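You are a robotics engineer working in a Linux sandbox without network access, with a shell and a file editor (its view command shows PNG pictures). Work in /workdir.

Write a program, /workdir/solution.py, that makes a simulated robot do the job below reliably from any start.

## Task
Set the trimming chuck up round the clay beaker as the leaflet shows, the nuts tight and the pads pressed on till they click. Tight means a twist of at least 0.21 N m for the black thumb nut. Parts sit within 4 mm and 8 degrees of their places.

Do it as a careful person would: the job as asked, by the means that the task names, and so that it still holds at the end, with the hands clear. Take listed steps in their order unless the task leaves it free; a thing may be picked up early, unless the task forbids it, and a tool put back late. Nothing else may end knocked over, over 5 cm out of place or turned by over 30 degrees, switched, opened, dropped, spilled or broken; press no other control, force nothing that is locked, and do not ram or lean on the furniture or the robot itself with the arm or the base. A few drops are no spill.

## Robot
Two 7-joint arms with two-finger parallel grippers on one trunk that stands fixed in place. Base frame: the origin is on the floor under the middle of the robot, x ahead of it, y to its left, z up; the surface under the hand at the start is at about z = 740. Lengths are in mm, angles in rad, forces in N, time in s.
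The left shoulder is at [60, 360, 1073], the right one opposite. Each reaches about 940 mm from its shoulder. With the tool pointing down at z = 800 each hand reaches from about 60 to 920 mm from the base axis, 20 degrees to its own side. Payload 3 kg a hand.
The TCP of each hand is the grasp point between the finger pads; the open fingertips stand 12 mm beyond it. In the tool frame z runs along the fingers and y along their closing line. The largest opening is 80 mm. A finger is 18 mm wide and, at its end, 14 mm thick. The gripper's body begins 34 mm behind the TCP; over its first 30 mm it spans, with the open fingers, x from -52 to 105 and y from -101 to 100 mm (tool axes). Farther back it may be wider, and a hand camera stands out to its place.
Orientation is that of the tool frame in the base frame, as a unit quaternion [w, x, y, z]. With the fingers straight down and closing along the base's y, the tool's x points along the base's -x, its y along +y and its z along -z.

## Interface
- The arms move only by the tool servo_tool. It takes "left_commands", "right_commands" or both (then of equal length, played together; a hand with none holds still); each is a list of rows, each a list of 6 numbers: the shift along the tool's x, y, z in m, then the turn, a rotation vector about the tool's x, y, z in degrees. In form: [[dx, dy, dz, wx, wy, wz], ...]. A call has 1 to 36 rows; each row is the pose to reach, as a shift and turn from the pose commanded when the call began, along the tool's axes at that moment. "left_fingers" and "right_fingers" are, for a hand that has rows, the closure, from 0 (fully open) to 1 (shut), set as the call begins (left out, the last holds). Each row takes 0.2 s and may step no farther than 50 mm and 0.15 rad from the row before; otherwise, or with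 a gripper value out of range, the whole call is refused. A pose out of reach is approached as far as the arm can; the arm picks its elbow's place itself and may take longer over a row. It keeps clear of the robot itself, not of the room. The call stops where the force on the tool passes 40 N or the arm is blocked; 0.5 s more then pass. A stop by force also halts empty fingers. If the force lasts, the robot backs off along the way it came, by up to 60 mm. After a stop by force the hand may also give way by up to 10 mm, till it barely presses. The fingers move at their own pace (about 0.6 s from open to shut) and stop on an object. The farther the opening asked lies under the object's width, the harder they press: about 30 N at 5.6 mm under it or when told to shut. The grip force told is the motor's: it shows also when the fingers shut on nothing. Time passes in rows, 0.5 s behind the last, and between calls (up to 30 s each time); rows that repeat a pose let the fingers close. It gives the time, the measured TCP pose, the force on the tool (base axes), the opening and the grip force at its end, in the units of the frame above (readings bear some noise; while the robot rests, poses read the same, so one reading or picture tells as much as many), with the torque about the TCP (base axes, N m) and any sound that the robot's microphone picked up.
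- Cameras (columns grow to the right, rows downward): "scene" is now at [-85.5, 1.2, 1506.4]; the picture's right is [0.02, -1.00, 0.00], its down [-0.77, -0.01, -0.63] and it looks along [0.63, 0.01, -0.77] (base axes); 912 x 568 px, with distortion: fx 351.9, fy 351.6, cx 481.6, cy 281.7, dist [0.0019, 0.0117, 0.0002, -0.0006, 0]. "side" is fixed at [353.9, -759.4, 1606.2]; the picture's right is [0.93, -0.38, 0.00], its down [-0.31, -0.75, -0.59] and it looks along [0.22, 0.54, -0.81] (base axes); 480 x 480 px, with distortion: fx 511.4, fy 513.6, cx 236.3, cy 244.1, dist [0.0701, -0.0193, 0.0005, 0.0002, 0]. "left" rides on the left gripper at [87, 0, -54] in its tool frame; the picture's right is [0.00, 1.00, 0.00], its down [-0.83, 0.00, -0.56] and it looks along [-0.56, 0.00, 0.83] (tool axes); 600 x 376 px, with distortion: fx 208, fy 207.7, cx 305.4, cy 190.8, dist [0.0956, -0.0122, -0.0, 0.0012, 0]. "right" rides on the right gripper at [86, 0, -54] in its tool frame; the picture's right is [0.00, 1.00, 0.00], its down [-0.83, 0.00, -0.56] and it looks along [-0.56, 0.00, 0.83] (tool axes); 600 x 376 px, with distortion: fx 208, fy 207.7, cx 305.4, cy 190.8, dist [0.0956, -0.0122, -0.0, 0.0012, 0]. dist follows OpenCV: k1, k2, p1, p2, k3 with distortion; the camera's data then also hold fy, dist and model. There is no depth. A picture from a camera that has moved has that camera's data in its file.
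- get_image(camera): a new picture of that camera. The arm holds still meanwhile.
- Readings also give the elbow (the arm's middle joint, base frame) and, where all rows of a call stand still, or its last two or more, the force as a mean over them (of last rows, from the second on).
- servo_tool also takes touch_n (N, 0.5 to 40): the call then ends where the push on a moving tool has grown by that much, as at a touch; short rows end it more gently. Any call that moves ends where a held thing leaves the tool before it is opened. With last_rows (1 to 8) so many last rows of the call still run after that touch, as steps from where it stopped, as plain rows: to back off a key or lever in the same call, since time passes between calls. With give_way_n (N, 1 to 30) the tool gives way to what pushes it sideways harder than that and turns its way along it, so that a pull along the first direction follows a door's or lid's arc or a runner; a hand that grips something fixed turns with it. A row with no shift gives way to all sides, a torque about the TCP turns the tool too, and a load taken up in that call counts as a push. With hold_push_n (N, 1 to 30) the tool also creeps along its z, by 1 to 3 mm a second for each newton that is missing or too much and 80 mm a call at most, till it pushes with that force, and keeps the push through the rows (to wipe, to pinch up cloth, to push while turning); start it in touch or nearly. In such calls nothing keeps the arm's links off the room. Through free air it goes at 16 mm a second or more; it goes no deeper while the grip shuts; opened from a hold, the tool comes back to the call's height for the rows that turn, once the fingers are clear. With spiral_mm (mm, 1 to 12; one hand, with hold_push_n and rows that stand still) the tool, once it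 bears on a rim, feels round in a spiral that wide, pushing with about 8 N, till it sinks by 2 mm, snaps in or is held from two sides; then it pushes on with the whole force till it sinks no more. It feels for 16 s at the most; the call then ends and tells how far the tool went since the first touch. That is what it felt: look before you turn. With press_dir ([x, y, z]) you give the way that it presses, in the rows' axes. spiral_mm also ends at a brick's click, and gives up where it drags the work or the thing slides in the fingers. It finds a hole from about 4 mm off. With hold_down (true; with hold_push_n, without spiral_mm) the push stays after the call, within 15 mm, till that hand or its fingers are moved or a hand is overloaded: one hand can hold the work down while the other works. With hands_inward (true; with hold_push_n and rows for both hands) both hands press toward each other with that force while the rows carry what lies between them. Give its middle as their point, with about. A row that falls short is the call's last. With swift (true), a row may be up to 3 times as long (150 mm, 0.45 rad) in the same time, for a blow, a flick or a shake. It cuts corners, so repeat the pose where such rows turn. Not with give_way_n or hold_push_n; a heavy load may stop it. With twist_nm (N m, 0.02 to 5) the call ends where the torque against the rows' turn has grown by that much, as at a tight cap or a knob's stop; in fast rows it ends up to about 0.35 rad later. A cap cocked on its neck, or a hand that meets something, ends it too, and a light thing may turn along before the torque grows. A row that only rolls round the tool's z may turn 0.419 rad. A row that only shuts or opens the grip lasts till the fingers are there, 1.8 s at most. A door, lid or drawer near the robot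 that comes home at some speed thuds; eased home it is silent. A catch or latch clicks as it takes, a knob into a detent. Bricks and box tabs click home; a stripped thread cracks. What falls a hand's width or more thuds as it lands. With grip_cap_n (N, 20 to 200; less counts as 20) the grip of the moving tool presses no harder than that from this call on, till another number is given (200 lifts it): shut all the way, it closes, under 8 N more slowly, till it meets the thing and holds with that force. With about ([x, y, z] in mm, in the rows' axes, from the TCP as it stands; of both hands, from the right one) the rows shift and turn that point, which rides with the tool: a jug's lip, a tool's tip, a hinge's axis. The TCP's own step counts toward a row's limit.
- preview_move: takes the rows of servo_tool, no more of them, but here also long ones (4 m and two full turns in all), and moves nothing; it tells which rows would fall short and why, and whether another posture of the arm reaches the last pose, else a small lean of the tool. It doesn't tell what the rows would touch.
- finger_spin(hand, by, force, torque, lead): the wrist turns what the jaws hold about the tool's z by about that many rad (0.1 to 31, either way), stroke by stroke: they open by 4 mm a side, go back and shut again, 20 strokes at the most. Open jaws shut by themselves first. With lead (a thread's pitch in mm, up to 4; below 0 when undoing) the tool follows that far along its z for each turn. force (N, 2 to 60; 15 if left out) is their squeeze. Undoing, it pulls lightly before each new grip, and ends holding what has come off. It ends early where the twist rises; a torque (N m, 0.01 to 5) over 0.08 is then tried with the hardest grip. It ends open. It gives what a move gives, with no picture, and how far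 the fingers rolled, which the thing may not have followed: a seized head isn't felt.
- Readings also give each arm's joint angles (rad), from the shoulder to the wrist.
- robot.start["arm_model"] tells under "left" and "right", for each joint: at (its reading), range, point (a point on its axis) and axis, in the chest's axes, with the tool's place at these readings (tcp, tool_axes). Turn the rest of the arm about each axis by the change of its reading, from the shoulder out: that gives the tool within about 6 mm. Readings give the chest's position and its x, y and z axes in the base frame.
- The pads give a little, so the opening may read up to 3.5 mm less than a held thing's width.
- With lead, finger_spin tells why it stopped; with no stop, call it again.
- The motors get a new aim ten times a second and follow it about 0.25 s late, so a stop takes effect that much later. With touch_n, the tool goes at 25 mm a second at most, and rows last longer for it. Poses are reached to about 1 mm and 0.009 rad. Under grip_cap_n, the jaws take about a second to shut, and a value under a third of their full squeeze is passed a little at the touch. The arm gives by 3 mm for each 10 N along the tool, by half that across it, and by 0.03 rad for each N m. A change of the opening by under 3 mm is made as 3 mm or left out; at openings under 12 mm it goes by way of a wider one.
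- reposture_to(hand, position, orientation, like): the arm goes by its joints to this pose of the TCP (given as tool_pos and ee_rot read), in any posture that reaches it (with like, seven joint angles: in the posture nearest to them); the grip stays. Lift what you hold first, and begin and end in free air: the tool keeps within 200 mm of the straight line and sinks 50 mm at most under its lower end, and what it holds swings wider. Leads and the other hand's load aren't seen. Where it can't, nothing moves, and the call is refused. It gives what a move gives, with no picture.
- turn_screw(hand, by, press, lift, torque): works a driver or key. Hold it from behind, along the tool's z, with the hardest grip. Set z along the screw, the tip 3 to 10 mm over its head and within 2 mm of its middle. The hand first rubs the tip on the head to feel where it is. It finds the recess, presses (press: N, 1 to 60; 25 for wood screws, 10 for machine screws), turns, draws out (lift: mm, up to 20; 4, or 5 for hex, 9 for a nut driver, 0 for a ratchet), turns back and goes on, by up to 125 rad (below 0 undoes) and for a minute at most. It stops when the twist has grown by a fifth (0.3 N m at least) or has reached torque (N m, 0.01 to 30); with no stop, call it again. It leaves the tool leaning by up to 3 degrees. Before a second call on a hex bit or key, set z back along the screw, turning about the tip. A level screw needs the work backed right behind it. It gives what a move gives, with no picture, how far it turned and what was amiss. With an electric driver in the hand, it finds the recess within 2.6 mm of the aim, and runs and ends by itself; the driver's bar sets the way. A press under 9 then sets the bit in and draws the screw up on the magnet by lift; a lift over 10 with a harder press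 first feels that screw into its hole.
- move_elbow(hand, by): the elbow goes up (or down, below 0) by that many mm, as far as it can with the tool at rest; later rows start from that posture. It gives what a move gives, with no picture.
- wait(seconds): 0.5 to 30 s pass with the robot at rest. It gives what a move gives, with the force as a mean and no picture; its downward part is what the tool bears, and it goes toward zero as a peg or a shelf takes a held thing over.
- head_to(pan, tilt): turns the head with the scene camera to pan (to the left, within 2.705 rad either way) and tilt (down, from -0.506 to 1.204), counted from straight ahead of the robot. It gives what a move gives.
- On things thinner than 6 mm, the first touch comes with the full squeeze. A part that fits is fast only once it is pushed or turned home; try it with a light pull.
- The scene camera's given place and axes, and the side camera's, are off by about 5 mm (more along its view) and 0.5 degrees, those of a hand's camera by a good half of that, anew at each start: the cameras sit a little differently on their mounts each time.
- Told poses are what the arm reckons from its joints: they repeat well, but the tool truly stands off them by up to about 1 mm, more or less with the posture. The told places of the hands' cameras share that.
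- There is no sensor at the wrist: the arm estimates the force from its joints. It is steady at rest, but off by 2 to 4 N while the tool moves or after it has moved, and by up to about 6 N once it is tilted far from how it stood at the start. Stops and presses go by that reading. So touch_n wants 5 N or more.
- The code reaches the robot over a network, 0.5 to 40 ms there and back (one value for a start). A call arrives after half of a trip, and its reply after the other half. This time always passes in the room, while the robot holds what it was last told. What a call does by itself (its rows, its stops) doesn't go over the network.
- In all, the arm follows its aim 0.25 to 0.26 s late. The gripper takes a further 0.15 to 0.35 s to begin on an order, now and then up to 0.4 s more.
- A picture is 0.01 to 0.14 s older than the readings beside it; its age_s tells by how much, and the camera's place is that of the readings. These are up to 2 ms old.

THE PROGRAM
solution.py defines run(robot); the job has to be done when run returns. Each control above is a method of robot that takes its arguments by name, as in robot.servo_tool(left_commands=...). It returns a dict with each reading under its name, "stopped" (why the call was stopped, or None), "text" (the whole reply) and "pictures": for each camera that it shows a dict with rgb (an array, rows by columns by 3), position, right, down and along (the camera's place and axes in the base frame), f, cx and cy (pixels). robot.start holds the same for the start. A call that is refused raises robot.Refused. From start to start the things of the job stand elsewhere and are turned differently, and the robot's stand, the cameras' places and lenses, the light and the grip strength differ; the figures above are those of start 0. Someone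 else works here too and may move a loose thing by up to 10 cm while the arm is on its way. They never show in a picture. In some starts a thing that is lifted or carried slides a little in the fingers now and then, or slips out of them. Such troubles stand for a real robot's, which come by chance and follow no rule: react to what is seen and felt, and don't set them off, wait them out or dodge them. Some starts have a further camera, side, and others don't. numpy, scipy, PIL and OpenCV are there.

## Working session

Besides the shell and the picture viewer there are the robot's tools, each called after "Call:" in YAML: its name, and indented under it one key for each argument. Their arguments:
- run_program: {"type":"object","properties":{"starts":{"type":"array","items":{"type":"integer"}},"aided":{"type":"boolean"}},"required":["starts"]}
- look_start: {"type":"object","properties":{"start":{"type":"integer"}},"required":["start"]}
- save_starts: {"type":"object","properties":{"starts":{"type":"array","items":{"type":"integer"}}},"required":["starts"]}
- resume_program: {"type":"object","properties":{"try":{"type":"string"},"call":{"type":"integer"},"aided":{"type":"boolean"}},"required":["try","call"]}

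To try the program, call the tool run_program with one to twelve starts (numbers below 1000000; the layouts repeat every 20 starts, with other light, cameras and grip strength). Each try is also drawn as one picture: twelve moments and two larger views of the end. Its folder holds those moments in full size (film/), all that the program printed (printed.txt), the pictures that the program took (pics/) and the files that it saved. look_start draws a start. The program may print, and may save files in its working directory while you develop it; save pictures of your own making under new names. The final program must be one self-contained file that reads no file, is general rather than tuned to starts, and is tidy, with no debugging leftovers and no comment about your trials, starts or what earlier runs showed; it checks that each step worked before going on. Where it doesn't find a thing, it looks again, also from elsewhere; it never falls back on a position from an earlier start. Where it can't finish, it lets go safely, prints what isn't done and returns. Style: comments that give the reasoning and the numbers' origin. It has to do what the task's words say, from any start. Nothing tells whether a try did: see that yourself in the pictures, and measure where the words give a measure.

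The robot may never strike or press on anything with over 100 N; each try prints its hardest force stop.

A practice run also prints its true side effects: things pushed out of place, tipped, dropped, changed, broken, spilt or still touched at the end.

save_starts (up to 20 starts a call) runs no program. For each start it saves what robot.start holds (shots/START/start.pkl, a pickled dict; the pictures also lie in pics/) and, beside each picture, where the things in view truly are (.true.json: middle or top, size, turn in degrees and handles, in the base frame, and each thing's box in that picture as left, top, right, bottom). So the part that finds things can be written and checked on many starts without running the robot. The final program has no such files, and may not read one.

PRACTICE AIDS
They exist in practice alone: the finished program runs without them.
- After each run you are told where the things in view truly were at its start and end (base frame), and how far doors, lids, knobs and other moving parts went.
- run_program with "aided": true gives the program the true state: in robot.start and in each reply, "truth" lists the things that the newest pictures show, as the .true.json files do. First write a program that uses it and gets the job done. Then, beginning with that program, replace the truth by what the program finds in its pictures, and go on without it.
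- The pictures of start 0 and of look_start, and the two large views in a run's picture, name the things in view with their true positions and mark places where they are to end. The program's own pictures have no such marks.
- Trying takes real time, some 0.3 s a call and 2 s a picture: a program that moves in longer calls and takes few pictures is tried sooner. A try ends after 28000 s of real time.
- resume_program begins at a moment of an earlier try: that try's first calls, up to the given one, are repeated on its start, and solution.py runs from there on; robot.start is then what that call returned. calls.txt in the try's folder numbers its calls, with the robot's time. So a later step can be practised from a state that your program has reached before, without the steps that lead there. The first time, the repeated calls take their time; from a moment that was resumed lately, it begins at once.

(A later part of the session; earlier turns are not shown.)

```bash
cd /workdir && cat src/30_vision.py src/40_arm.py
```

```text
# ----------------------------------------------------------------------------
# Fitting shapes to pictures
# ----------------------------------------------------------------------------

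# Edges are sought in brightness and two colour differences. The latter count more,
# because shadows and wood grain hardly show in them.
EDGE_CHANNELS = np.array([[0.3, 0.5, 0.2], [0.9, -0.9, 0.0], [-0.4, -0.4, 0.8]], np.float32)


def told_camera(picture):
    axes = np.column_stack([picture['right'], picture['down'], picture['along']])
    return pose(picture['position'], Rotation.from_matrix(axes).as_matrix())


def sample(image, uv):
    """The image at sub-pixel places, for any array of places."""
    flat = uv.reshape(-1, 2).astype(np.float32)
    padded = np.resize(flat, (-(-len(flat) // 1024), 1024, 2))
    values = cv2.remap(image, padded, None, cv2.INTER_LINEAR, borderMode=cv2.BORDER_REPLICATE)
    return values.reshape((-1,) + image.shape[2:])[:len(flat)].reshape(uv.shape[:-1] + image.shape[2:])


def hidden(eye, points, bodies, margin=-0.3):
    """Which points, seen from the eye, lie behind one of the bodies, or come within the margin of doing so."""
    result = np.zeros(len(points), bool)
    length = np.linalg.norm(eye - points, axis=1)
    way = (eye - points) / length[:, None]
    for body in bodies:
        along = np.sum((body.middle - points) * way, 1)
        miss = np.linalg.norm(points + along[:, None] * way - body.middle, axis=1)
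        reach = body.shape.radius + max(margin, 0)
        ask = np.flatnonzero((miss < reach) & (along > -reach) & ~result)
        if len(ask):
            first = np.maximum(along[ask] - reach, 1.0 + 2 * max(margin, 0))
            last = np.maximum(np.minimum(along[ask] + reach, length[ask]), first)
            t = np.linspace(first, last, min(int(reach) + 8, 90), axis=1)
            path = points[ask, None] + t[..., None] * way[ask, None]
            result[ask] = body.distance(path, within=max(margin, 0) + 0.1).min(1) < margin
    return result


class View:
    """A picture with its camera; for a hand's camera also the tool's pose and the fingers, which hide things."""

    def __init__(self, picture, tool=None, mount=None, opening=0.0, white=np.ones(3)):
        self.frame = told_camera(picture) if tool is None else tool @ mount
        self.tool, self.opening, self.white, self.tints = tool, opening, white, {}
        self.screens = [] if tool is None else [Body(fingers(round(opening)), tool)]
        self.focal = np.array([picture['f'], picture.get('fy', picture['f'])])
        self.centre = np.array([picture['cx'], picture['cy']])
        self.lens = np.array(picture.get('dist', np.zeros(5)), float)
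        self.rgb = np.asarray(picture['rgb'])
        self.size = np.array(self.rgb.shape[1::-1])
        self.channels = cv2.GaussianBlur(self.rgb.astype(np.float32) @ EDGE_CHANNELS.T, (0, 0), 0.6)

    @property
    def eye(self):
        return self.frame[:3, 3]

    def project(self, points):
        p = to_local(self.frame, points)
        x, y = (p[..., i] / np.maximum(p[..., 2], 1e-3) for i in (0, 1))
        k1, k2, p1, p2, k3 = self.lens
        r2 = np.minimum(x * x + y * y, 4.0)  # the lens's polynomial folds back far outside the picture
        gain = 1 + r2 * (k1 + r2 * (k2 + r2 * k3))
        x, y = np.clip(x, -4, 4), np.clip(y, -4, 4)
        bent = [x * gain + 2 * p1 * x * y + p2 * (r2 + 2 * x * x), y * gain + 2 * p2 * x * y + p1 * (r2 + 2 * y * y)]
        return np.stack(bent, -1) * self.focal + self.centre

    def on_level(self, height):
        """For each pixel, the point of this level that lies behind it."""
        flat = (np.mgrid[:self.size[0], :self.size[1]].T - self.centre) / self.focal
        flat = cv2.undistortPoints(flat.reshape(-1, 1, 2), np.eye(3), self.lens).reshape(flat.shape)
        rays = flat @ self.frame[:3, :2].T + self.frame[:3, 2]
        return self.eye + rays * (height - self.eye[2]) / np.minimum(rays[..., 2:], -1e-3)

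    def likeness(self, colour):
        """A picture of how well each pixel fits the colour."""
        key = colour, tuple(self.white)
        if key not in self.tints:
            logs = np.log(cv2.GaussianBlur(self.rgb.astype(np.float32), (0, 0), 0.8) / self.white + 6)
            red, yellow = logs[..., 0] - logs[..., 1], logs[..., 1] - logs[..., 2]
            wood = (np.abs(red - 0.17) < 0.08) & (np.abs(yellow - 0.22) < 0.13)
            light = logs[..., 1] - np.median(logs[..., 1][wood] if wood.mean() > 0.02 else logs[..., 1])
            self.tints[key] = COLOURS[colour](red, yellow, light).astype(np.float32)
        return self.tints[key]

    def cover(self, bodies, grown=0):
        """A picture that is 1 where these bodies would be seen."""
        mask = np.zeros(self.size[::-1], np.uint8)
        for body in bodies:
            for points in body.shape.hulls:
                points = to_world(body.frame, points)
                points = points[to_local(self.frame, points)[:, 2] > 5]
                if len(points) > 2:
                    cv2.fillConvexPoly(mask, cv2.convexHull(np.round(8 * self.project(points)).astype(np.int32)), 1, shift=3)
        return cv2.dilate(mask, np.ones((2 * grown + 1,) * 2)) if grown else mask

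    def contains(self, uv, margin=3):
        return ((uv > margin) & (uv < self.size - 1 - margin)).all(-1)

    def facing_edges(self, body, coarse):
        """Indices of the edge samples that the body shows to this camera."""
        edges = body.shape.edges(coarse)
        toward = to_local(body.frame, self.eye) - edges[:, :3]
        first, second = (np.sum(toward * edges[:, i:i + 3], 1) > 0 for i in (6, 9))
        index = np.flatnonzero(np.where(edges[:, 12] == CREASE, first | second, first ^ second))
        return index[~hidden(self.eye, to_world(body.frame, edges[index, :3]), [body])]

    def visible_edges(self, body, others=(), coarse=False):
        """Those of them that are in the picture and that nothing hides."""
        index = self.facing_edges(body, coarse)
        points = to_world(body.frame, body.shape.edges(coarse)[index, :3])
        keep = self.contains(self.project(points))
        keep[keep] = ~hidden(self.eye, points[keep], [*others, *self.screens], margin=0.7)
        return index[keep]

    def edge_clarity(self, body, shifts, mask):
        """How clear a step lies under each of the body's edge samples, for each shift of it; NaN where none can be seen."""
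        edges = body.shape.edges(True)[self.facing_edges(body, True)]
        points, ahead = to_world(body.frame, edges[:, :3]), to_world(body.frame, edges[:, :3] + edges[:, 3:6])
        normal = unit(self.project(ahead) - self.project(points))[:, ::-1] * (1, -1)
        uv = self.project(points + shifts[:, None])
        first, second = (sample(self.channels, uv + side * normal) for side in (1.2, -1.2))
        step = np.linalg.norm(first - second, axis=-1) / ((first[..., 0] + second[..., 0]) / 2 + 25)
        return np.where(self.contains(uv) & (sample(mask, uv) == 0), step ** 2 / (step ** 2 + 0.1 ** 2), np.nan)

    def edge_marks(self, frame, edges, reach):
        """Looks across each edge sample for the picture's edge, about `reach` pixels either way.

        Gives the sample's place, the pixels that it crosses per mm of motion (a vector),
        the pixels to go, and how clear that edge is, from 0 to 1.
        """
        points = to_world(frame, edges[:, :3])
        uv = self.project(points)
        slopes = np.stack([self.project(points + 0.1 * axis) - uv for axis in (X, Y, Z)], -1) / 0.1
        tangent = unit(np.einsum('nij,nj->ni', slopes, edges[:, 3:6] @ frame[:3, :3].T))
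        normal = tangent[:, ::-1] * (1, -1)
        count = int(np.ceil(4 * reach)) + 3
        offsets = np.arange(-count, count + 1) * 0.5
        line = uv[:, None] + offsets[:, None] * normal[:, None]
        profile = sum(sample(self.channels, line + side * tangent[:, None]) for side in (-1, 0, 1)) / 3
        # A step counts relative to the brightness round it, so shaded edges weigh as lit ones do.
        step = np.linalg.norm(profile[:, 2:] - profile[:, :-2], axis=2) / (profile[..., 0].mean(1)[:, None] + 25)
        peak = (step[:, 1:-1] >= step[:, 2:]) & (step[:, 1:-1] > step[:, :-2])
        merit = peak * np.sqrt(step[:, 1:-1]) * np.exp(-0.5 * (offsets[2:-2] / reach) ** 2)
        best, rows = merit.argmax(1), np.arange(len(points))
        before, top, after = (step[rows, best + i] for i in range(3))
        offset = offsets[best + 2] + 0.25 * np.clip((after - before) / np.maximum(2 * top - before - after, 1e-6), -1, 1)
        clarity = peak[rows, best] * top ** 2 / (top ** 2 + 0.05 ** 2)
        return points, np.einsum('ni,nij->nj', normal, slopes), offset, clarity


def motion_rows(points, gain, origin):
    """Pixels crossed per mm of shift along, and per degree of turn about, the base axes at the origin."""
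    return np.column_stack([gain, np.radians(np.cross(points - origin, gain))])


def moved(frame, motion, origin):
    rotation = turn(motion[3:])
    return pose(origin + motion[:3] + rotation @ (frame[:3, 3] - origin), rotation @ frame[:3, :3])


def robust_solve(rows, offsets, clarity, reach, stiffness, strain):
    """Least squares in which stray edges fade out and springs hold the motion near -strain."""
    motion = np.zeros(rows.shape[1])
    for scale in (1.0, 0.7, 0.5, 0.4):
        # Neighbouring samples err together, so each counts as a measure of only 1.2 pixels' worth.
        weights = clarity / (1 + ((offsets - rows @ motion) / (scale * reach)) ** 2) ** 2 / 1.2 ** 2
        weighted = rows.T * weights
        motion = np.linalg.solve(weighted @ rows + stiffness, weighted @ offsets - stiffness @ strain)
    return motion, weighted @ rows + stiffness


def springs(shift, rotation, axes=np.eye(3)):
    """Stiffness of a belief that is good to so many mm along, and degrees about, these axes."""
    result = np.zeros((6, 6))
    for block, spread in ((slice(0, 3), shift), (slice(3, 6), rotation)):
        result[block, block] = axes / np.broadcast_to(spread, 3) ** 2 @ axes.T
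    return result


def strain_of(frame, rest, middle):
    """How far a body has shifted and turned from its pose of rest, at its middle."""
    return np.r_[to_world(frame, middle) - to_world(rest, middle), turn_vector(frame[:3, :3] @ rest[:3, :3].T)]


def fit(body, views, stiffness, others=(), reaches=(3, 2, 1.3, 1), coarse=False, rest=None):
    """The body, moved till its edges lie on those of the pictures. Springs tie it to where it was."""
    rest = body.frame if rest is None else rest
    body, edges = Body(body.shape, body.frame, body.kind), body.shape.edges(coarse)
    for reach in reaches:
        marks = [view.edge_marks(body.frame, edges[index], reach)
                 for view in views if len(index := view.visible_edges(body, others, coarse))]
        if not marks:
            break
        points, gain, offsets, clarity = (np.concatenate(column) for column in zip(*marks))
        motion, _ = robust_solve(motion_rows(points, gain, body.middle), offsets, clarity, reach, stiffness,
                                 strain_of(body.frame, rest, body.shape.middle))
        body.frame = moved(body.frame, motion, body.middle)
    return body


def agreement(body, views, others=(), coarse=False, slack=0.7):
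    """The share of the body's visible edges that the pictures bear out, to about `slack` pixels."""
    edges = body.shape.edges(coarse)
    marks = [view.edge_marks(body.frame, edges[index], 2 * slack)[2:]
             for view in views if len(index := view.visible_edges(body, others, coarse))]
    if not marks:
        return 0.0
    offsets, clarity = (np.concatenate(column) for column in zip(*marks))
    return np.sum(clarity * np.exp(-0.5 * (offsets / slack) ** 2)) / (len(offsets) + 5)


def calibrate(views, mount, plate):
    """The true mount of a hand camera and the plate's pose, from views of the plate and the fingers.

    The fingers tie the camera to the tool; the plate, seen from several sides, fixes its turn.
    """
    told, first = mount, pose((*plate.frame[:2, 3], PLATE_TOP), turn(Z, heading(plate.frame[:3, 0])))
    stiffness = linalg.block_diag(springs(3, 0.25), springs((8, 8, 0.07), (0.03, 0.03, 3)))
    plate, edges = Body(PLATE, first), PLATE.edges()

    def camera_rows(view, points, gain):
        rows = -motion_rows(points, gain, view.eye)
        return (rows.reshape(-1, 3) @ view.tool[:3, :3]).reshape(-1, 6)

    def finger_match(shift):
        total = 0
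        for view in views:
            view.frame = view.tool @ mount
            _, _, offsets, clarity = view.edge_marks(view.tool @ pose(-shift), finger_edges(view.opening), 1.5)
            total += np.sum(clarity * np.exp(-0.5 * (offsets / 1.2) ** 2))
        return total

    for stage, reach in enumerate((9, 7, 5, 4, 3, 2, 2, 1.5, 1.2, 1, 1)):
        if stage == 5:
            # The fingers' lines lie close together, so first try shifts across the line of sight.
            trials = [mount[:3, :3] @ (a, b, 0) for a in np.arange(-4, 4.1) for b in np.arange(-6, 6.1)]
            mount = shifted(mount, max(trials, key=finger_match))
        rows, offsets, clarity = [], [], []
        for view in views:
            view.frame = view.tool @ mount
            points, gain, offset, clear = view.edge_marks(plate.frame, edges[view.visible_edges(plate)], reach)
            rows.append(np.hstack([camera_rows(view, points, gain), motion_rows(points, gain, plate.frame[:3, 3])]))
            offsets.append(offset)
            clarity.append(clear)
            if stage >= 5:
                points, gain, offset, clear = view.edge_marks(view.tool, finger_edges(view.opening), reach)
                rows.append(np.hstack([camera_rows(view, points, gain), np.zeros((len(points), 6))]))
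                offsets.append(offset)
                clarity.append(3 * clear)
        strain = np.r_[strain_of(mount, told, np.zeros(3)), strain_of(plate.frame, first, np.zeros(3))]
        motion, _ = robust_solve(np.vstack(rows), np.concatenate(offsets), np.concatenate(clarity), reach, stiffness, strain)
        mount = moved(mount, motion[:6], mount[:3, 3])
        plate.frame = moved(plate.frame, motion[6:], plate.frame[:3, 3])
    for view in views:
        view.frame = view.tool @ mount
    return mount, plate


# ----------------------------------------------------------------------------
# The arms
# ----------------------------------------------------------------------------

DOWN = np.diag([-1.0, 1.0, -1.0])
FULL_OPENING = 80.0
HIGH = 1050.0  # over the leaflet, the tallest thing on the bench
GENTLE = 12.0  # mm a row among the parts: a knock at that pace stays far under 100 N


class Mishap(Exception):
    """A step did not work out; the job takes stock and tries again."""


class Stuck(Mishap):
    """The arm has run into the limits of its joints."""


def attitude(yaw, pitch=0.0):
    """Fingers down. At yaw 0 the camera is on the robot's side; pitch raises it, about the closing line."""
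    return turn(Z, yaw) @ DOWN @ turn(Y, pitch)


class Arm:
    ROW_SHIFT, ROW_TURN = 40.0, 8.0  # a little under what servo_tool takes in a row

    def __init__(self, robot, side):
        self.robot, self.side, self.sign = robot, side, 1 if side == 'left' else -1
        model = {key: np.array(value, float) for key, value in robot.start['arm_model'][side].items()}
        self.model, self.model_tool = model, pose(model['tcp'], Rotation.from_matrix(model['tool_axes'].T).as_matrix())
        self.chest = pose(robot.start['chest position'], np.transpose(robot.start['chest axes']))
        self.shoulder = to_world(self.chest, model['point'][0])
        self.note(robot.start)
        self.told_mount = self.mount = inverse(self.tool) @ told_camera(robot.start['pictures'][side])
        self.white, self.heard = np.ones(3), []
        self.load = None  # the part in the fingers, with its pose in the tool frame

    def note(self, reply):
        w, x, y, z = reply[self.side + '_ee_rot']
        self.tool = pose(reply[self.side + '_tool_pos'], Rotation.from_quat([x, y, z, w]).as_matrix())
        self.elbow, self.opening = np.array(reply[self.side + '_elbow']), reply[self.side + '_opening']
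        self.joints = np.array(reply[self.side + '_joint angles'])

    def look(self):
        picture = self.robot.get_image(camera=self.side)['pictures'][self.side]
        # The camera's told place is steadier than the tool's, so the tool's is taken from it.
        self.tool = told_camera(picture) @ inverse(self.told_mount)
        return View(picture, self.tool, self.mount, self.opening, self.white)

    def held(self):
        return Body(self.load.shape, self.tool @ self.load.frame, self.load.kind)

    def skin(self, opening):
        """Points all over the hand and what it holds, in the tool frame."""
        load = [self.load.skin[::2]] if self.load else []
        return np.vstack([HAND_SKIN, finger_skin(round(opening)), *load])

    def chain(self, joints):
        """The tool's pose, and a point and the axis of each joint, at these joint angles."""
        turns = Rotation.from_rotvec(self.model['axis'] * (joints - self.model['at'])[:, None]).as_matrix()
        frame, points, axes = self.chest, [], []
        for point, axis, rotation in zip(self.model['point'], self.model['axis'], turns):
            points.append(to_world(frame, point))
            axes.append(frame[:3, :3] @ axis)
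            frame = frame @ pose(point - rotation @ point, rotation)
        return frame @ self.model_tool, np.array(points), np.array(axes)

    def easy_yaw(self, place):
        """The tool's yaw over this place with the wrist in the middle of its range."""
        return heading(place - self.shoulder) - 45 * self.sign

    def bearing(self, frame):
        """A tool pose's yaw, counted round the middle of the wrist's range, and its lean as a turn vector."""
        lean, middle = swing(-Z, frame[:3, 2]), self.easy_yaw(frame[:3, 3])
        return middle + (heading(-lean.T @ frame[:3, 0]) - middle + 180) % 360 - 180, turn_vector(lean)

    def posture(self, frame):
        """Joint angles for this tool pose with the elbow straight up, or None if it is out of easy reach."""
        azimuth = heading(frame[:3, 3] - self.shoulder)
        first, last = -self.sign * np.radians([azimuth, azimuth - self.bearing(frame)[0]])  # the arms are mirror images
        joints = np.array([first, 0.5, 0, 1.8, 0, 0.9, last])
        cost = np.diag([100, 100, 4000, 100, 300, 100, 100])  # the joints that swing the elbow aside come last
        for _ in range(40):
            tool, points, axes = self.chain(joints)
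            error = np.r_[frame[:3, 3] - tool[:3, 3], 200 * np.radians(turn_vector(frame[:3, :3] @ tool[:3, :3].T))]
            if np.linalg.norm(error) < 0.5:
                # The arm feels forces poorly near a straight elbow (0.47 rad), and a straight wrist (0) may flip over.
                clear = np.minimum(joints - self.model['range'][:, 0], self.model['range'][:, 1] - joints)
                return joints if clear.min() > 0.15 and joints[3] > 0.85 and joints[5] > 0.18 else None
            slopes = np.hstack([np.cross(axes, tool[:3, 3] - points), 200 * axes])
            step = np.linalg.solve(slopes @ slopes.T + cost, slopes @ error)
            joints += step / max(1, np.abs(step).max() / 0.5)
        return None

    def path(self, start, goal, row_shift=ROW_SHIFT):
        """Tool poses from start to goal that turn the way the wrist allows and keep away from the shoulder."""
        (yaw, lean), (end_yaw, end_lean) = self.bearing(start), self.bearing(goal)
        way = goal[:3, 3] - start[:3, 3]
        count = int(max(np.linalg.norm(way) / row_shift,
                        (abs(end_yaw - yaw) + np.linalg.norm(end_lean - lean)) / self.ROW_TURN)) + 1
        nearest = min(400, *(np.linalg.norm((frame[:3, 3] - self.shoulder)[:2]) for frame in (start, goal)))
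        poses = []
        for t in np.arange(1, count + 1) / count:
            out = start[:3, 3] + t * way - self.shoulder
            out[:2] *= max(1, nearest / np.linalg.norm(out[:2]))
            poses.append(pose(self.shoulder + out, turn(lean + t * (end_lean - lean)) @ attitude(yaw + t * (end_yaw - yaw))))
        longest = np.linalg.norm(np.diff([frame[:3, 3] for frame in [start, *poses]], axis=0), axis=1).max()
        return poses if longest < 1.1 * self.ROW_SHIFT else self.path(start, goal, 0.8 * row_shift)

    def play(self, poses, opening=None, **options):
        """One call of servo_tool through these poses. Gives why it was stopped, or None."""
        rows = [inverse(self.tool) @ frame for frame in poses]
        options[self.side + '_commands'] = [[*map(float, row[:3, 3] / 1000), *map(float, turn_vector(row[:3, :3]))]
                                            for row in rows]
        if opening is not None:
            options[self.side + '_fingers'] = float(np.clip(1 - opening / FULL_OPENING, 0, 1))
        reply = self.robot.servo_tool(**options)
        self.note(reply)
        self.heard += [line for line in reply['text'].splitlines() if line.startswith('heard')]
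        if self.load and 'left the tool' in (reply['stopped'] or ''):
            self.note(self.robot.wait(seconds=1.5))  # if so, the fingers shut meanwhile
        if self.load and self.opening < self.load.kind.width / 2:
            name, self.load = self.load.kind.name, None
            raise Mishap(f'the {name} slipped out of the fingers')
        return reply['stopped']

    def move(self, goal, opening=None, row_shift=ROW_SHIFT, **options):
        for _ in range(6):
            poses = self.path(self.tool, goal, row_shift)
            # A call's whole turn stays well under half a turn, where turn vectors flip.
            count = 36 if np.linalg.norm(turn_vector(goal[:3, :3] @ self.tool[:3, :3].T)) < 20 else 18
            if stopped := self.play(poses[:count], opening, **options):
                raise Mishap(stopped)
            miss = strain_of(self.tool, goal, np.zeros(3))
            if np.linalg.norm(miss[:3]) < 5 and np.linalg.norm(miss[3:]) < 3:
                return
        raise Stuck('the arm did not get there')

    def trim(self, goal):
        """Long moves end up to a millimetre off. A short one from there is good to 0.3 mm."""
        self.play(self.path(self.tool, goal) + [goal])

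    def grip(self, opening, **options):
        self.play([self.tool], opening, **options)

    def press(self, direction, force, seconds, **options):
        """Feels its way on, at 16 mm a second through free air, till it pushes with that force."""
        self.play([self.tool] * min(36, int(5 * seconds)), hold_push_n=force,
                  press_dir=[*map(float, direction @ self.tool[:3, :3])], **options)

    def lift(self, height):
        """Straight up, gently. Rows count from the commanded pose, which after a push lies under the tool."""
        end = self.tool[2, 3] + height
        for _ in range(3):
            if end - self.tool[2, 3] > 4:
                if stopped := self.play(self.path(self.tool, shifted(self.tool, (end - self.tool[2, 3]) * Z), 6)):
                    raise Mishap(stopped)

    def raise_elbow(self):
        """The elbow wanders in long moves, while the plans count on it being up."""
        joints = self.posture(self.tool)
        if joints is not None and self.chain(joints)[1][3, 2] - self.elbow[2] > 15:
            self.note(self.robot.move_elbow(hand=self.side, by=200))

    def unwind(self, goal):
        """Goes by the joints to the usual posture over the goal. The tool may sink 50 mm on that way, so it starts high."""
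        here, raised = self.tool @ inverse(self.chain(self.joints)[0]), []
        for lift in np.arange(0, 0.6, 0.03):  # by the shoulder alone, which a wrist at its limits can't hinder
            raised.append(here @ self.chain(self.joints - lift * np.eye(7)[1])[0])
            if raised[-1][2, 3] > HIGH:
                break
        self.play(raised)
        goal = shifted(goal, max(HIGH - goal[2, 3], 0) * Z)
        x, y, z, w = Rotation.from_matrix(goal[:3, :3]).as_quat()
        like = {} if (joints := self.posture(goal)) is None else {'like': joints.tolist()}
        self.note(self.robot.reposture_to(hand=self.side, position=goal[:3, 3].tolist(), orientation=[w, x, y, z], **like))
```

```bash
cd /workdir && cat src/50_finding.py src/70_looking.py
```

```text
# ----------------------------------------------------------------------------
# Finding things
# ----------------------------------------------------------------------------

CELL = 3.0
SURE = 0.62  # a part in plain view scores 0.6 to 0.9; wood grain, shadows and wrong poses stay under 0.5


def level_grid(low, high, height):
    x, y = np.meshgrid(np.arange(low[0], high[0], CELL), np.arange(low[1], high[1], CELL), indexing='ij')
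    return np.stack([x, y, np.full_like(x, height)], -1)


def level_map(grid, views, images, masks):
    """The mean over the views of what their images show at a level grid, and how many views see each cell."""
    total = weight = 0
    for view, image, mask in zip(views, images, masks):
        uv = view.project(grid)
        seen = view.contains(uv) & (sample(mask, uv) == 0)
        total, weight = total + seen * sample(image, uv), weight + seen
    return total / np.maximum(weight, 1), weight


def spots(values, seen, inner, outer, strictness=1.0):
    """How far the values in an inner ring round each cell exceed those in an outer one (pairs of radii)."""
    size = int(outer[1] / CELL)
    radii = CELL * np.hypot(*np.mgrid[-size:size + 1, -size:size + 1])
    means = []
    for start, end in (inner, outer):
        kernel = (radii >= start) & (radii <= end)
        kernel, weight = (kernel / kernel.sum()).astype(np.float32), (seen > 0).astype(np.float32)
        means.append(cv2.filter2D(weight * values.astype(np.float32), -1, kernel)
                     / np.maximum(cv2.filter2D(weight, -1, kernel), 0.5))
    return means[0] - strictness * means[1]


def peaks(grid, values, apart, least):
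    """The grid's places with the highest values, highest first."""
    values = values.copy()
    while values.max() > least:
        place = grid[np.unravel_index(values.argmax(), values.shape)]
        yield place
        values[np.linalg.norm(grid - place, axis=-1) < apart] = least


def find_plate(views, low, high):
    """The plate is a disc that gives more blue light than the wood round it. Gives how well it fits, and it."""
    grid = level_grid(np.subtract(low, 160), np.add(high, 160), PLATE_TOP)
    blues = [np.log(view.rgb[..., 2] + np.float32(6)) for view in views]
    values, seen = level_map(grid, views, [blue - np.median(blue) for blue in blues],
                             [view.cover(view.screens, 3) for view in views])
    inside = ((grid[..., :2] >= low) & (grid[..., :2] <= high)).all(-1)
    found = []
    for place in itertools.islice(peaks(grid, inside * spots(values, seen, (100, 119), (121, 140)), 40, 0.02), 3):
        plate = fit(Body(PLATE, pose(place)), views, springs((9, 9, 0.01), 0.01), reaches=(7, 5, 3), coarse=True)
        turns = [Body(PLATE, plate.frame @ pose(rotation=turn(Z, yaw))) for yaw in range(-60, 60, 3)]
        plate = max(turns, key=lambda body: agreement(body, views, coarse=True, slack=2))
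        plate = fit(plate, views, springs((5, 5, 0.01), (0.01, 0.01, 3)), reaches=(3, 2), coarse=True)
        found.append((agreement(plate, views, coarse=True, slack=2), plate))
    return max(found, key=lambda pair: pair[0], default=(0, None))


def white_of(view, plate):
    """The colour of the bare plate in this camera, as gains of red, green and blue."""
    points = to_world(plate.frame, level_grid((-70, -70), (70, 70), 0))
    colour = np.median(sample(view.rgb, view.project(points)).reshape(-1, 3), 0)
    return colour / colour[1]


def largest_patch(mask):
    labels, count = ndimage.label(ndimage.binary_opening(mask, iterations=3))
    return labels == 1 + np.bincount(labels.ravel(), minlength=2)[1:].argmax()


class Bench:
    """What is known of the things on the bench."""

    def __init__(self, plate):
        self.plate, self.loose, self.fitted = plate, [], []
        self.board = pose((*plate.frame[:2, 3], BOARD_TOP), turn(Z, heading(plate.frame[:3, 0])))
        self.floors = [Body(Shape(Block((-2000, -2000, 0), (2000, 2000, TABLE_TOP))), np.eye(4)),
                       Body(Shape(Block((*BOARD_LOW, -12), (*BOARD_HIGH, 0))), self.board)]
        self.holders = [Body(RACK, self.board)] + [Body(PEG, self.board @ pose(at)) for at in PEGS]
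        self.bystanders, self.failed_picks = [], []

    def things(self, *without):
        """All that can hide a part."""
        return [body for body in [self.plate, *self.holders, *self.loose, *self.fitted] if body not in without]

    def obstacles(self, *without):
        return self.floors + self.bystanders + self.things(*without)

    def missing(self, kind):
        return kind.count - sum(body.kind is kind for body in self.loose + self.fitted)

    def stowed(self, kind):
        """The parts of this kind as they would sit in those of their holders that are vacant."""
        seats = {POST: RACK_HOLES, WASHER: PEGS + 12 * Z}[kind]
        parts = [Body(kind.shape, self.board @ pose(seat), kind) for seat in seats]
        return [part for part in parts if all(np.linalg.norm(part.middle - body.middle) > 8 for body in self.loose)]

    def move_plate(self, frame):
        """The plate lies loose, and what is fitted goes with it."""
        for body in self.fitted:
            body.frame = frame @ inverse(self.plate.frame) @ body.frame
        self.plate.frame = frame

    def note_bystanders(self, scene):
        """Finds the cloth and the leaflet in the scene camera's view."""
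        middle = self.board[:2, 3]
        grid = level_grid(middle + (-200, -600), middle + (350, 750), TABLE_TOP + 2)
        uv = scene.project(grid)
        cloth = largest_patch(sample(scene.likeness('orange'), uv) > 0.5)
        if cloth.sum() * CELL ** 2 > 100 ** 2:
            self.bystanders.append(Body(Shape(Heap(grid, cloth, slope=0.7)), np.eye(4)))
        # The leaflet's foot is the near border of the large white or grey patch behind the board.
        paper = np.maximum(sample(scene.likeness('grey'), uv), sample(scene.likeness('white'), uv)) > 0.5
        paper = largest_patch(paper & (grid[..., 0] > middle[0] + BOARD_HIGH[0]) & (np.abs(grid[..., 1] - middle[1]) < 550))
        columns = np.flatnonzero(paper.any(0))
        foot = pose(to_world(self.board, (BOARD_HIGH[0] + 10, -240, TABLE_TOP - BOARD_TOP)))
        if len(columns) * CELL > 300:
            x, y, _ = grid[paper.argmax(0)[columns], columns].T
            slope, intercept = stats.siegelslopes(x, y)
            along = y[np.abs(slope * y + intercept - x) < 8]
            centre = (along.min() + along.max()) / 2
            foot = pose((slope * centre + intercept, centre, TABLE_TOP), turn(Z, -np.degrees(np.arctan(slope))))
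        self.bystanders.append(Body(LEAFLET, foot))

    def is_open(self, points):
        """Whether the points lie over the table, but not by or under the leaflet."""
        xy = to_local(self.board, points)[..., :2]
        behind, aside, _ = np.moveaxis(to_local(self.bystanders[-1].frame, points), -1, 0)
        return ((xy > TABLE_LOW + 6) & (xy < TABLE_HIGH - 6)).all(-1) & ((behind < -10) | (np.abs(aside) > 240))

    def ground(self, points):
        """The height of the plate, a peg's shoulder, the rack, the board or the table under the points."""
        xy = to_local(self.board, points)[..., :2]
        on_plate = np.linalg.norm(to_local(self.plate.frame, points)[..., :2], axis=-1) < 120
        on_peg, in_hole = (np.any([np.linalg.norm(xy - at[:2], axis=-1) < radius for at in centres], 0)
                           for centres, radius in ((PEGS, 7), (RACK_HOLES, 6)))
        on_rack = ((xy > RACK.low[:2]) & (xy < RACK.high[:2])).all(-1) & ~in_hole
        on_board = ((xy > BOARD_LOW) & (xy < BOARD_HIGH)).all(-1)
        return np.select([on_plate, on_peg, on_rack, on_board],
                         [PLATE_TOP + SEAT, BOARD_TOP + 12, BOARD_TOP + RACK.high[2], BOARD_TOP], TABLE_TOP)

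    def gap(self, body):
        """How far the body floats over the ground. What stands on the board bears it only if it is under its middle."""
        points = body.skin
        return np.min(points[:, 2] - np.minimum(self.ground(points), max(self.ground(body.middle), BOARD_TOP)))

    def rested(self, kind, place, rotation):
        """A part turned so, with its middle over the place, on the ground."""
        body = Body(kind.shape, pose(place - rotation @ kind.shape.middle, rotation), kind)
        body.frame[2, 3] -= self.gap(body)
        return body

    def guesses(self, kind, place):
        """The ways in which a part may rest here: upright, tilted over the board's edge, lying or upside down."""
        around = place + 0.8 * kind.shape.radius * np.array([X, Y, -X, -Y])
        drop = (self.ground(around).max() - self.ground(around)) @ unit(around - place)
        tilts = [turn(unit(np.cross(Z, drop)), tilt) for tilt in (0, 12, 24)] if np.linalg.norm(drop) > 1 else [np.eye(3)]
        if kind is JAW:
            rotations = [tilt @ turn(Z, yaw) for tilt in tilts + [turn(X, 0)] for yaw in range(0, 180, 10)]
            rotations += [turn(Z, yaw) @ turn(X, 90) for yaw in range(0, 180, 10)]
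        else:
            sideways = {NUT: (65, 90), MAT: (), WASHER: (20, 60), POST: (68, 90), CONE: (105,)}.get(kind, (90,))
            rotations = tilts + [turn(Z, yaw) @ turn(Y, tilt) for tilt in sideways for yaw in range(0, 360, 15)]
            rotations += [] if kind.reversible else [turn(Y, 180)]
        return [self.rested(kind, place, rotation) for rotation in rotations]


def reversed_pose(body, axis):
    """The body turned by half a turn about one of its axes, through its middle."""
    flip = turn(axis, 180)
    return Body(body.shape, body.frame @ pose(body.shape.middle - flip @ body.shape.middle, flip), body.kind)


@functools.lru_cache(8)
def background(bench, view):
    """The floor and the leaflet, which are as grey as some of the parts."""
    return ~bench.is_open(view.on_level(TABLE_TOP)) | view.cover(bench.bystanders[-1:])


class Search:
    """The search for one kind of part in some views, among other things that are known."""

    def __init__(self, bench, kind, views, others):
        self.bench, self.kind, self.views, self.others = bench, kind, views, others
        # Known things are blanked out. On the bare plate any part's outline shows, but not every part's colour.
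        known = [Body(PINS_AND_RAILS, body.frame) if body is bench.plate else body for body in others]
        alike = [bench.plate] if kind.colour in ('grey', 'white') else []
        self.outline_masks = {view: view.cover(known + view.screens, 1) | background(bench, view) for view in views}
        self.masks = {view: mask | view.cover(alike, 1) for view, mask in self.outline_masks.items()}

    def mirrors(self, middle):
        """Whether the part's colour tells nothing here: steel looks like the plate, and a standing post mirrors the wood."""
        return (self.kind in STEEL) & (middle[..., 2] > BOARD_TOP + 18)

    def places(self, low, high):
        """Patches of the kind's colour and about its size."""
        shape, colour = self.kind.shape, self.kind.colour
        grid = level_grid(low, high, 0)
        grid[..., 2] = np.maximum(self.bench.ground(grid), BOARD_TOP - 6) + min(shape.high[2], self.kind.width) / 2
        values, seen = level_map(grid, self.views, [view.likeness(colour) for view in self.views], self.masks.values())
        scores = spots(values, seen, (0, self.kind.width / 2), (shape.radius, shape.radius + 12), 1.5)
        return (place for place in peaks(grid, scores, shape.radius, 0.08)
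                if all(body.distance(place[None])[0] > 0 for body in self.bench.bystanders))

    def outlines(self):
        """Steel parts on or near the plate, the rack and the pegs, by their outline alone; the clearest first."""
        shape, found = self.kind.shape, []
        rotations = [np.eye(3)] + [turn(Z, yaw) @ turn(Y, 90) for yaw in range(0, 180, 9) if self.kind is POST]
        for x, y, rotation in itertools.product(range(-180, 180, 60), range(-420, 180, 60), rotations):
            # Within such a tile the part is seen from about one side, so the same edges make its outline.
            middles = to_world(self.bench.board, level_grid((x, y), (x + 60, y + 60), 0).reshape(-1, 3))
            middles[:, 2] = self.bench.ground(middles) + np.abs(rotation[2]) @ (shape.high - shape.middle)
            body = Body(shape, pose(middles.mean(0) - rotation @ shape.middle, rotation))
            shifts = middles - body.middle
            clarity = np.hstack([view.edge_clarity(body, shifts, mask) for view, mask in self.outline_masks.items()])
            merit = np.nansum(clarity, 1) / (np.isfinite(clarity).sum(1) + 30)
            found.append((merit.max(), Body(shape, shifted(body.frame, shifts[merit.argmax()]), self.kind)))
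        return [body for _, body in sorted(found, key=lambda pair: -pair[0])]

    def patches(self, body, view):
        """In a window round the body: the pixels of its outline, and those of its colour in or near that."""
        inside = view.cover([body])
        x, y, width, height = cv2.boundingRect(inside)
        rim = 2 + min(width, height) // 4
        window = np.s_[max(y - rim, 0):y + height + rim, max(x - rim, 0):x + width + rim]
        free, near = 1 - self.masks[view][window], cv2.dilate(inside[window], np.ones((2 * rim + 1,) * 2))
        return np.float32(inside[window] * free), view.likeness(self.kind.colour)[window] * free * near

    def overlap(self, body, views):
        """Intersection over union of the two patches."""
        patches = [self.patches(body, view) for view in views]
        return sum(np.sum(a * b) for a, b in patches) / (sum(np.sum(np.maximum(a, b)) for a, b in patches) + 20)

    def centred(self, body, views):
        """The body, slid over the ground till the middles of the two patches meet."""
        for _ in range(6):
            rows, offsets = [1e-3 * np.eye(2)], [np.zeros(2)]
            for view in views:
                moments = [cv2.moments(patch) for patch in self.patches(body, view)]
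                if min(m['m00'] for m in moments) > 10:
                    outline, colour = (np.array([m['m10'], m['m01']]) / m['m00'] for m in moments)
                    rows.append(np.transpose(view.project(body.middle + [X, Y]) - view.project(body.middle)))
                    offsets.append(colour - outline)
            step = np.linalg.lstsq(np.vstack(rows), np.concatenate(offsets), rcond=None)[0]
            body = self.bench.rested(self.kind, body.middle + (*step, 0), body.frame[:3, :3])
            if np.linalg.norm(step) < 1:
                break
        return body

    def score(self, body, views):
        """Edges and colour count alike. A part is unlikely to float, to sink into things or to stand on its head."""
        doubt = 0.15 * ramp(abs(self.bench.gap(body)), 1.5, 8) + 0.08 * (body.axis[2] < -0.7)
        doubt += 0.3 * ramp(-clearance(body.skin, [self.bench.plate, *self.bench.fitted], 1), 2, 6)
        doubt += not self.bench.is_open(body.middle)
        edges, colour = agreement(body, views, self.others, coarse=True), self.overlap(body, views)
        return (edges + max(colour, edges * self.mirrors(body.middle))) / 2 - doubt

    def best_views(self, place, count=3):
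        masks = self.outline_masks if self.mirrors(place) else self.masks

        def worth(view):
            uv = view.project(place + self.kind.shape.radius * np.array([X, Y, -X, -Y, 0 * Z]))
            return np.mean(view.contains(uv) & (sample(masks[view], uv) == 0)) / np.linalg.norm(view.eye - place)
        return [view for view in sorted(self.views, key=worth, reverse=True)[:count] if worth(view) > 0]

    def refined(self, body, views, reaches=(4, 3, 2, 1.3)):
        body = fit(body, views, springs((5, 5, 1.5), 8), self.others, reaches, coarse=True)
        if self.kind is POST and abs(body.axis[2]) < 0.5:  # its long sides fit anywhere along it
            slid = [Body(body.shape, shifted(body.frame, way * body.axis), POST) for way in range(-24, 25, 3)]
            body = fit(max(slid, key=lambda body: self.score(body, views)), views, springs(2, 4), self.others, (2, 1.3), True)
        return body

    def part_at(self, place, also=()):
        """How well the part's likeliest pose near the place fits, and the part in that pose."""
        views = self.best_views(place)
        for _ in range(2):
            guesses = sorted(self.bench.guesses(self.kind, place), key=lambda body: -self.overlap(body, views))
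            upright = next(body for body in guesses if body.axis[2] > 0.99)
            guesses = [self.centred(body, views) for body in dict.fromkeys([upright, *guesses[:5]])]
            place = max(guesses, key=lambda body: self.overlap(body, views)).middle
        best = max([self.refined(body, views) for body in [*also, *guesses]], key=lambda body: self.score(body, views))
        if self.kind is JAW or not self.kind.reversible and abs(best.axis[2]) < 0.7:
            bodies = [best, self.refined(reversed_pose(best, Z if self.kind is JAW else X), views, (2, 1.3))]
            best = max(bodies, key=lambda body: self.score(body, views))
        return self.score(best, views), best

    def part_within(self, low, high, ruled_out=()):
        """The same for the likeliest part in a stretch of the bench."""
        def untried(place):
            return all(np.linalg.norm(place - at) > 20 for at in ruled_out)

        def trials():
            for body in self.bench.stowed(self.kind) + self.outlines()[:80] if self.kind in STEEL else ():
                if untried(body.middle):
                    views = self.best_views(body.middle)
                    yield self.score(body := self.refined(body, views), views), body
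            yield from map(self.part_at, itertools.islice(filter(untried, self.places(low, high)), 5))

        best = 0, None
        for trial in trials():
            best = max(best, trial, key=lambda pair: pair[0])
            if best[0] > SURE:
                break
        return best

    def measured(self, body):
        """The part, fitted finely. If it stands about upright with its middle borne, it stands quite upright."""
        views, ground = self.best_views(body.middle), self.bench.ground(body.middle + 3 * np.array([X, Y, -X, -Y]))
        if body.axis[2] < 0 and self.kind.reversible:
            body = reversed_pose(body, X)
        free = fit(body, views, springs((2, 2, 1), 4), self.others, reaches=(1.5, 1))
        if angle(free.axis, Z) < 10 and np.ptp(ground) == 0 and abs(free.frame[2, 3] - ground[0]) < 4:
            level = Body(body.shape, pose((*free.frame[:2, 3], ground[0]), swing(free.axis, Z) @ free.frame[:3, :3]), self.kind)
            return fit(level, views, springs((2, 2, 0.1), (0.05, 0.05, 3)), self.others, reaches=(1.5, 1, 1))
        return free


# ----------------------------------------------------------------------------
# Getting about and keeping track of things
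# ----------------------------------------------------------------------------

class Unfinished(Exception):
    """The job can't be carried on."""


class Lookout:
    SEARCH_ORDER = JAW, PAD, SPINNER, MAT, CONE, BEAKER, NUT, POST, WASHER  # the plainest colours first
    OVER_ALL = PLATE_TOP + POST.shape.high[2] + 8  # above whatever may stand on the bench unseen

    def __init__(self, robot):
        self.robot, self.arms, self.bench = robot, [Arm(robot, side) for side in ('left', 'right')], None

    def park(self, arm):
        """Beside the work and over the leaflet's height, out of the way of the other arm and the head's camera."""
        place = np.array([380, 580 * arm.sign, HIGH])
        if np.linalg.norm(arm.tool[:3, 3] - place) > 20:
            self.fly(arm, pose(place, DOWN))

    def travel(self, arm, goal, opening=None):
        for other in self.arms:
            if other is not arm:
                self.park(other)
        self.fly(arm, goal, opening)

    def fly(self, arm, goal, opening=None):
        """Straight up, across and straight down; across as low as leaves 18 mm of room and an easy posture all the way."""
        skin, obstacles = arm.skin(max(arm.opening, opening or 0)), self.bench.obstacles() if self.bench else []
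        floor, row_shift = (self.OVER_ALL, arm.ROW_SHIFT) if np.linalg.norm((goal - arm.tool)[:2, 3]) > 70 else (0, GENTLE)

        def clear(tool):
            points = to_world(tool, skin)
            return points[:, 2].min() > floor and clearance(points, obstacles, 19) > 18

        for height in np.arange(min(arm.tool[2, 3], goal[2, 3], 1000), HIGH, 10):
            start, end = (shifted(tool, max(height - tool[2, 3], 0) * Z) for tool in (arm.tool, goal))
            way = [start, *arm.path(start, end, 20)]
            if clear(end) and all(map(clear, way)) and all(arm.posture(tool) is not None for tool in way[::3]):
                break
        try:
            if start[2, 3] > arm.tool[2, 3] + 1:
                arm.move(start, row_shift=25)
            arm.move(end, opening, row_shift)
            arm.raise_elbow()
            flipped = arm.joints[5] < 0
        except Stuck:
            flipped = True
        if flipped:
            arm.unwind(end)
            arm.move(end, opening, GENTLE)
        if end[2, 3] > goal[2, 3] + 1:
            arm.move(goal, row_shift=GENTLE)

    def look_from(self, arm, tool, opening=FULL_OPENING):
        self.travel(arm, tool, opening)
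        arm.play([arm.tool] * 2)  # a picture is a little older than its pose, so the arm comes to rest first
        return arm.look()

    def get_bearings(self):
        """Finds the plate and what stands round the board, and learns how each hand's camera sits."""
        for arm in self.arms:
            self.park(arm)
        for pan, tilt in ((0, 0.885), (0.25, 0.8), (-0.25, 0.97)):
            self.robot.head_to(pan=pan, tilt=tilt)
            scene = View(self.robot.get_image(camera='scene')['pictures']['scene'])
            score, rough = find_plate([scene], (400, -250), (850, 250))
            if score > 0.5:
                break
        else:
            raise Unfinished('the chuck plate is not to be seen')
        scene.white, self.bench = white_of(scene, rough), Bench(rough)
        self.bench.note_bystanders(scene)
        for arm in self.arms:
            plate = self.calibrate(arm)
        scene.frame, self.bench = shifted(scene.frame, plate.middle - rough.middle), Bench(plate)
        self.bench.note_bystanders(scene)
        self.bench.loose += self.bench.stowed(POST) + self.bench.stowed(WASHER)
        self.take_stock(unchecked=list(self.bench.loose))

    def calibrate(self, arm):
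        middle = self.bench.plate.frame[:2, 3]
        for height, more in ((890, 0), (910, 25), (890, -25)):
            views = [self.look_from(arm, pose((*middle + (x, y * arm.sign), height), attitude(yaw * arm.sign + more)), opening)
                     for x, y, yaw, opening in ((0, 20, 0, 80), (-10, -10, -70, 40), (-10, 0, 40, 8))]
            _, plate = find_plate(views, middle - 40, middle + 40)
            if plate:
                mount, plate = calibrate(views, arm.told_mount, plate)
                if agreement(plate, views) > 0.35:
                    arm.mount, arm.white = mount, white_of(views[0], plate)
                    return plate
        raise Unfinished(f'the {arm.side} camera does not show the chuck plate clearly')

    def survey(self, shift):
        """Views of the whole bench, nearly straight down from 290 mm."""
        views = []
        for arm in sorted(self.arms, key=lambda arm: arm.tool[2, 3]):
            for x, y in ((-140, 120), (-10, 300), (-140, 380)):
                eye = to_world(self.bench.board, np.add((x, y * arm.sign, 1030 - BOARD_TOP), shift))
                tool = pose(eye, attitude(0, 20)) @ pose(-arm.mount[:3, 3])
                if arm.posture(tool) is not None:
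                    views.append(self.look_from(arm, tool))
        return views

    def take_stock(self, unchecked=()):
        """Searches for the parts whose places aren't known, from other viewpoints each time, and looks at each closely."""
        bench, unchecked, ruled_out = self.bench, list(unchecked), collections.defaultdict(list)
        rounds = ((0, 0, 0), 0, 0.43), ((70, -70, 0), 0, 0.43), ((30, 80, 20), 110, 0.36), ((110, -30, 0), 140, 0.3)
        for shift, wider, enough in rounds:
            low, high = bench.board[:2, 3] + (-225, -520 - wider), bench.board[:2, 3] + (200 + wider, 560 + wider)
            wanted = [kind for kind in self.SEARCH_ORDER for _ in range(bench.missing(kind))]
            if not wanted:
                return
            views = self.survey(shift)
            for kind in wanted:
                score, part = Search(bench, kind, views, bench.things()).part_within(low, high, ruled_out[kind])
                if score > 0.25:
                    bench.loose.append(part)
                    unchecked.append(part)
            while unchecked:
                busy = min(self.arms, key=lambda arm: arm.tool[2, 3])
                part = min(unchecked, key=lambda body: np.linalg.norm(body.middle - busy.tool[:3, 3]))
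                unchecked.remove(part)
                part.least_score = enough
                if self.inspect(part) < 0.28:
                    ruled_out[part.kind].append(part.middle)

    def inspect(self, part):
        """Measures a loose part in two close views, and forgets it if they don't bear it out. Gives its score."""
        views = [self.look_from(arm, tool) for arm, tool in plan_looks(self.bench, self.arms, part)]
        search = Search(self.bench, part.kind, views, self.bench.things(part))
        score, seen = search.part_at(part.middle, also=[part])
        if score > part.least_score:
            part.frame, part.least_score = search.measured(seen).frame, min(part.least_score, 0.75 * score)
        else:
            self.bench.loose.remove(part)
        return score
```

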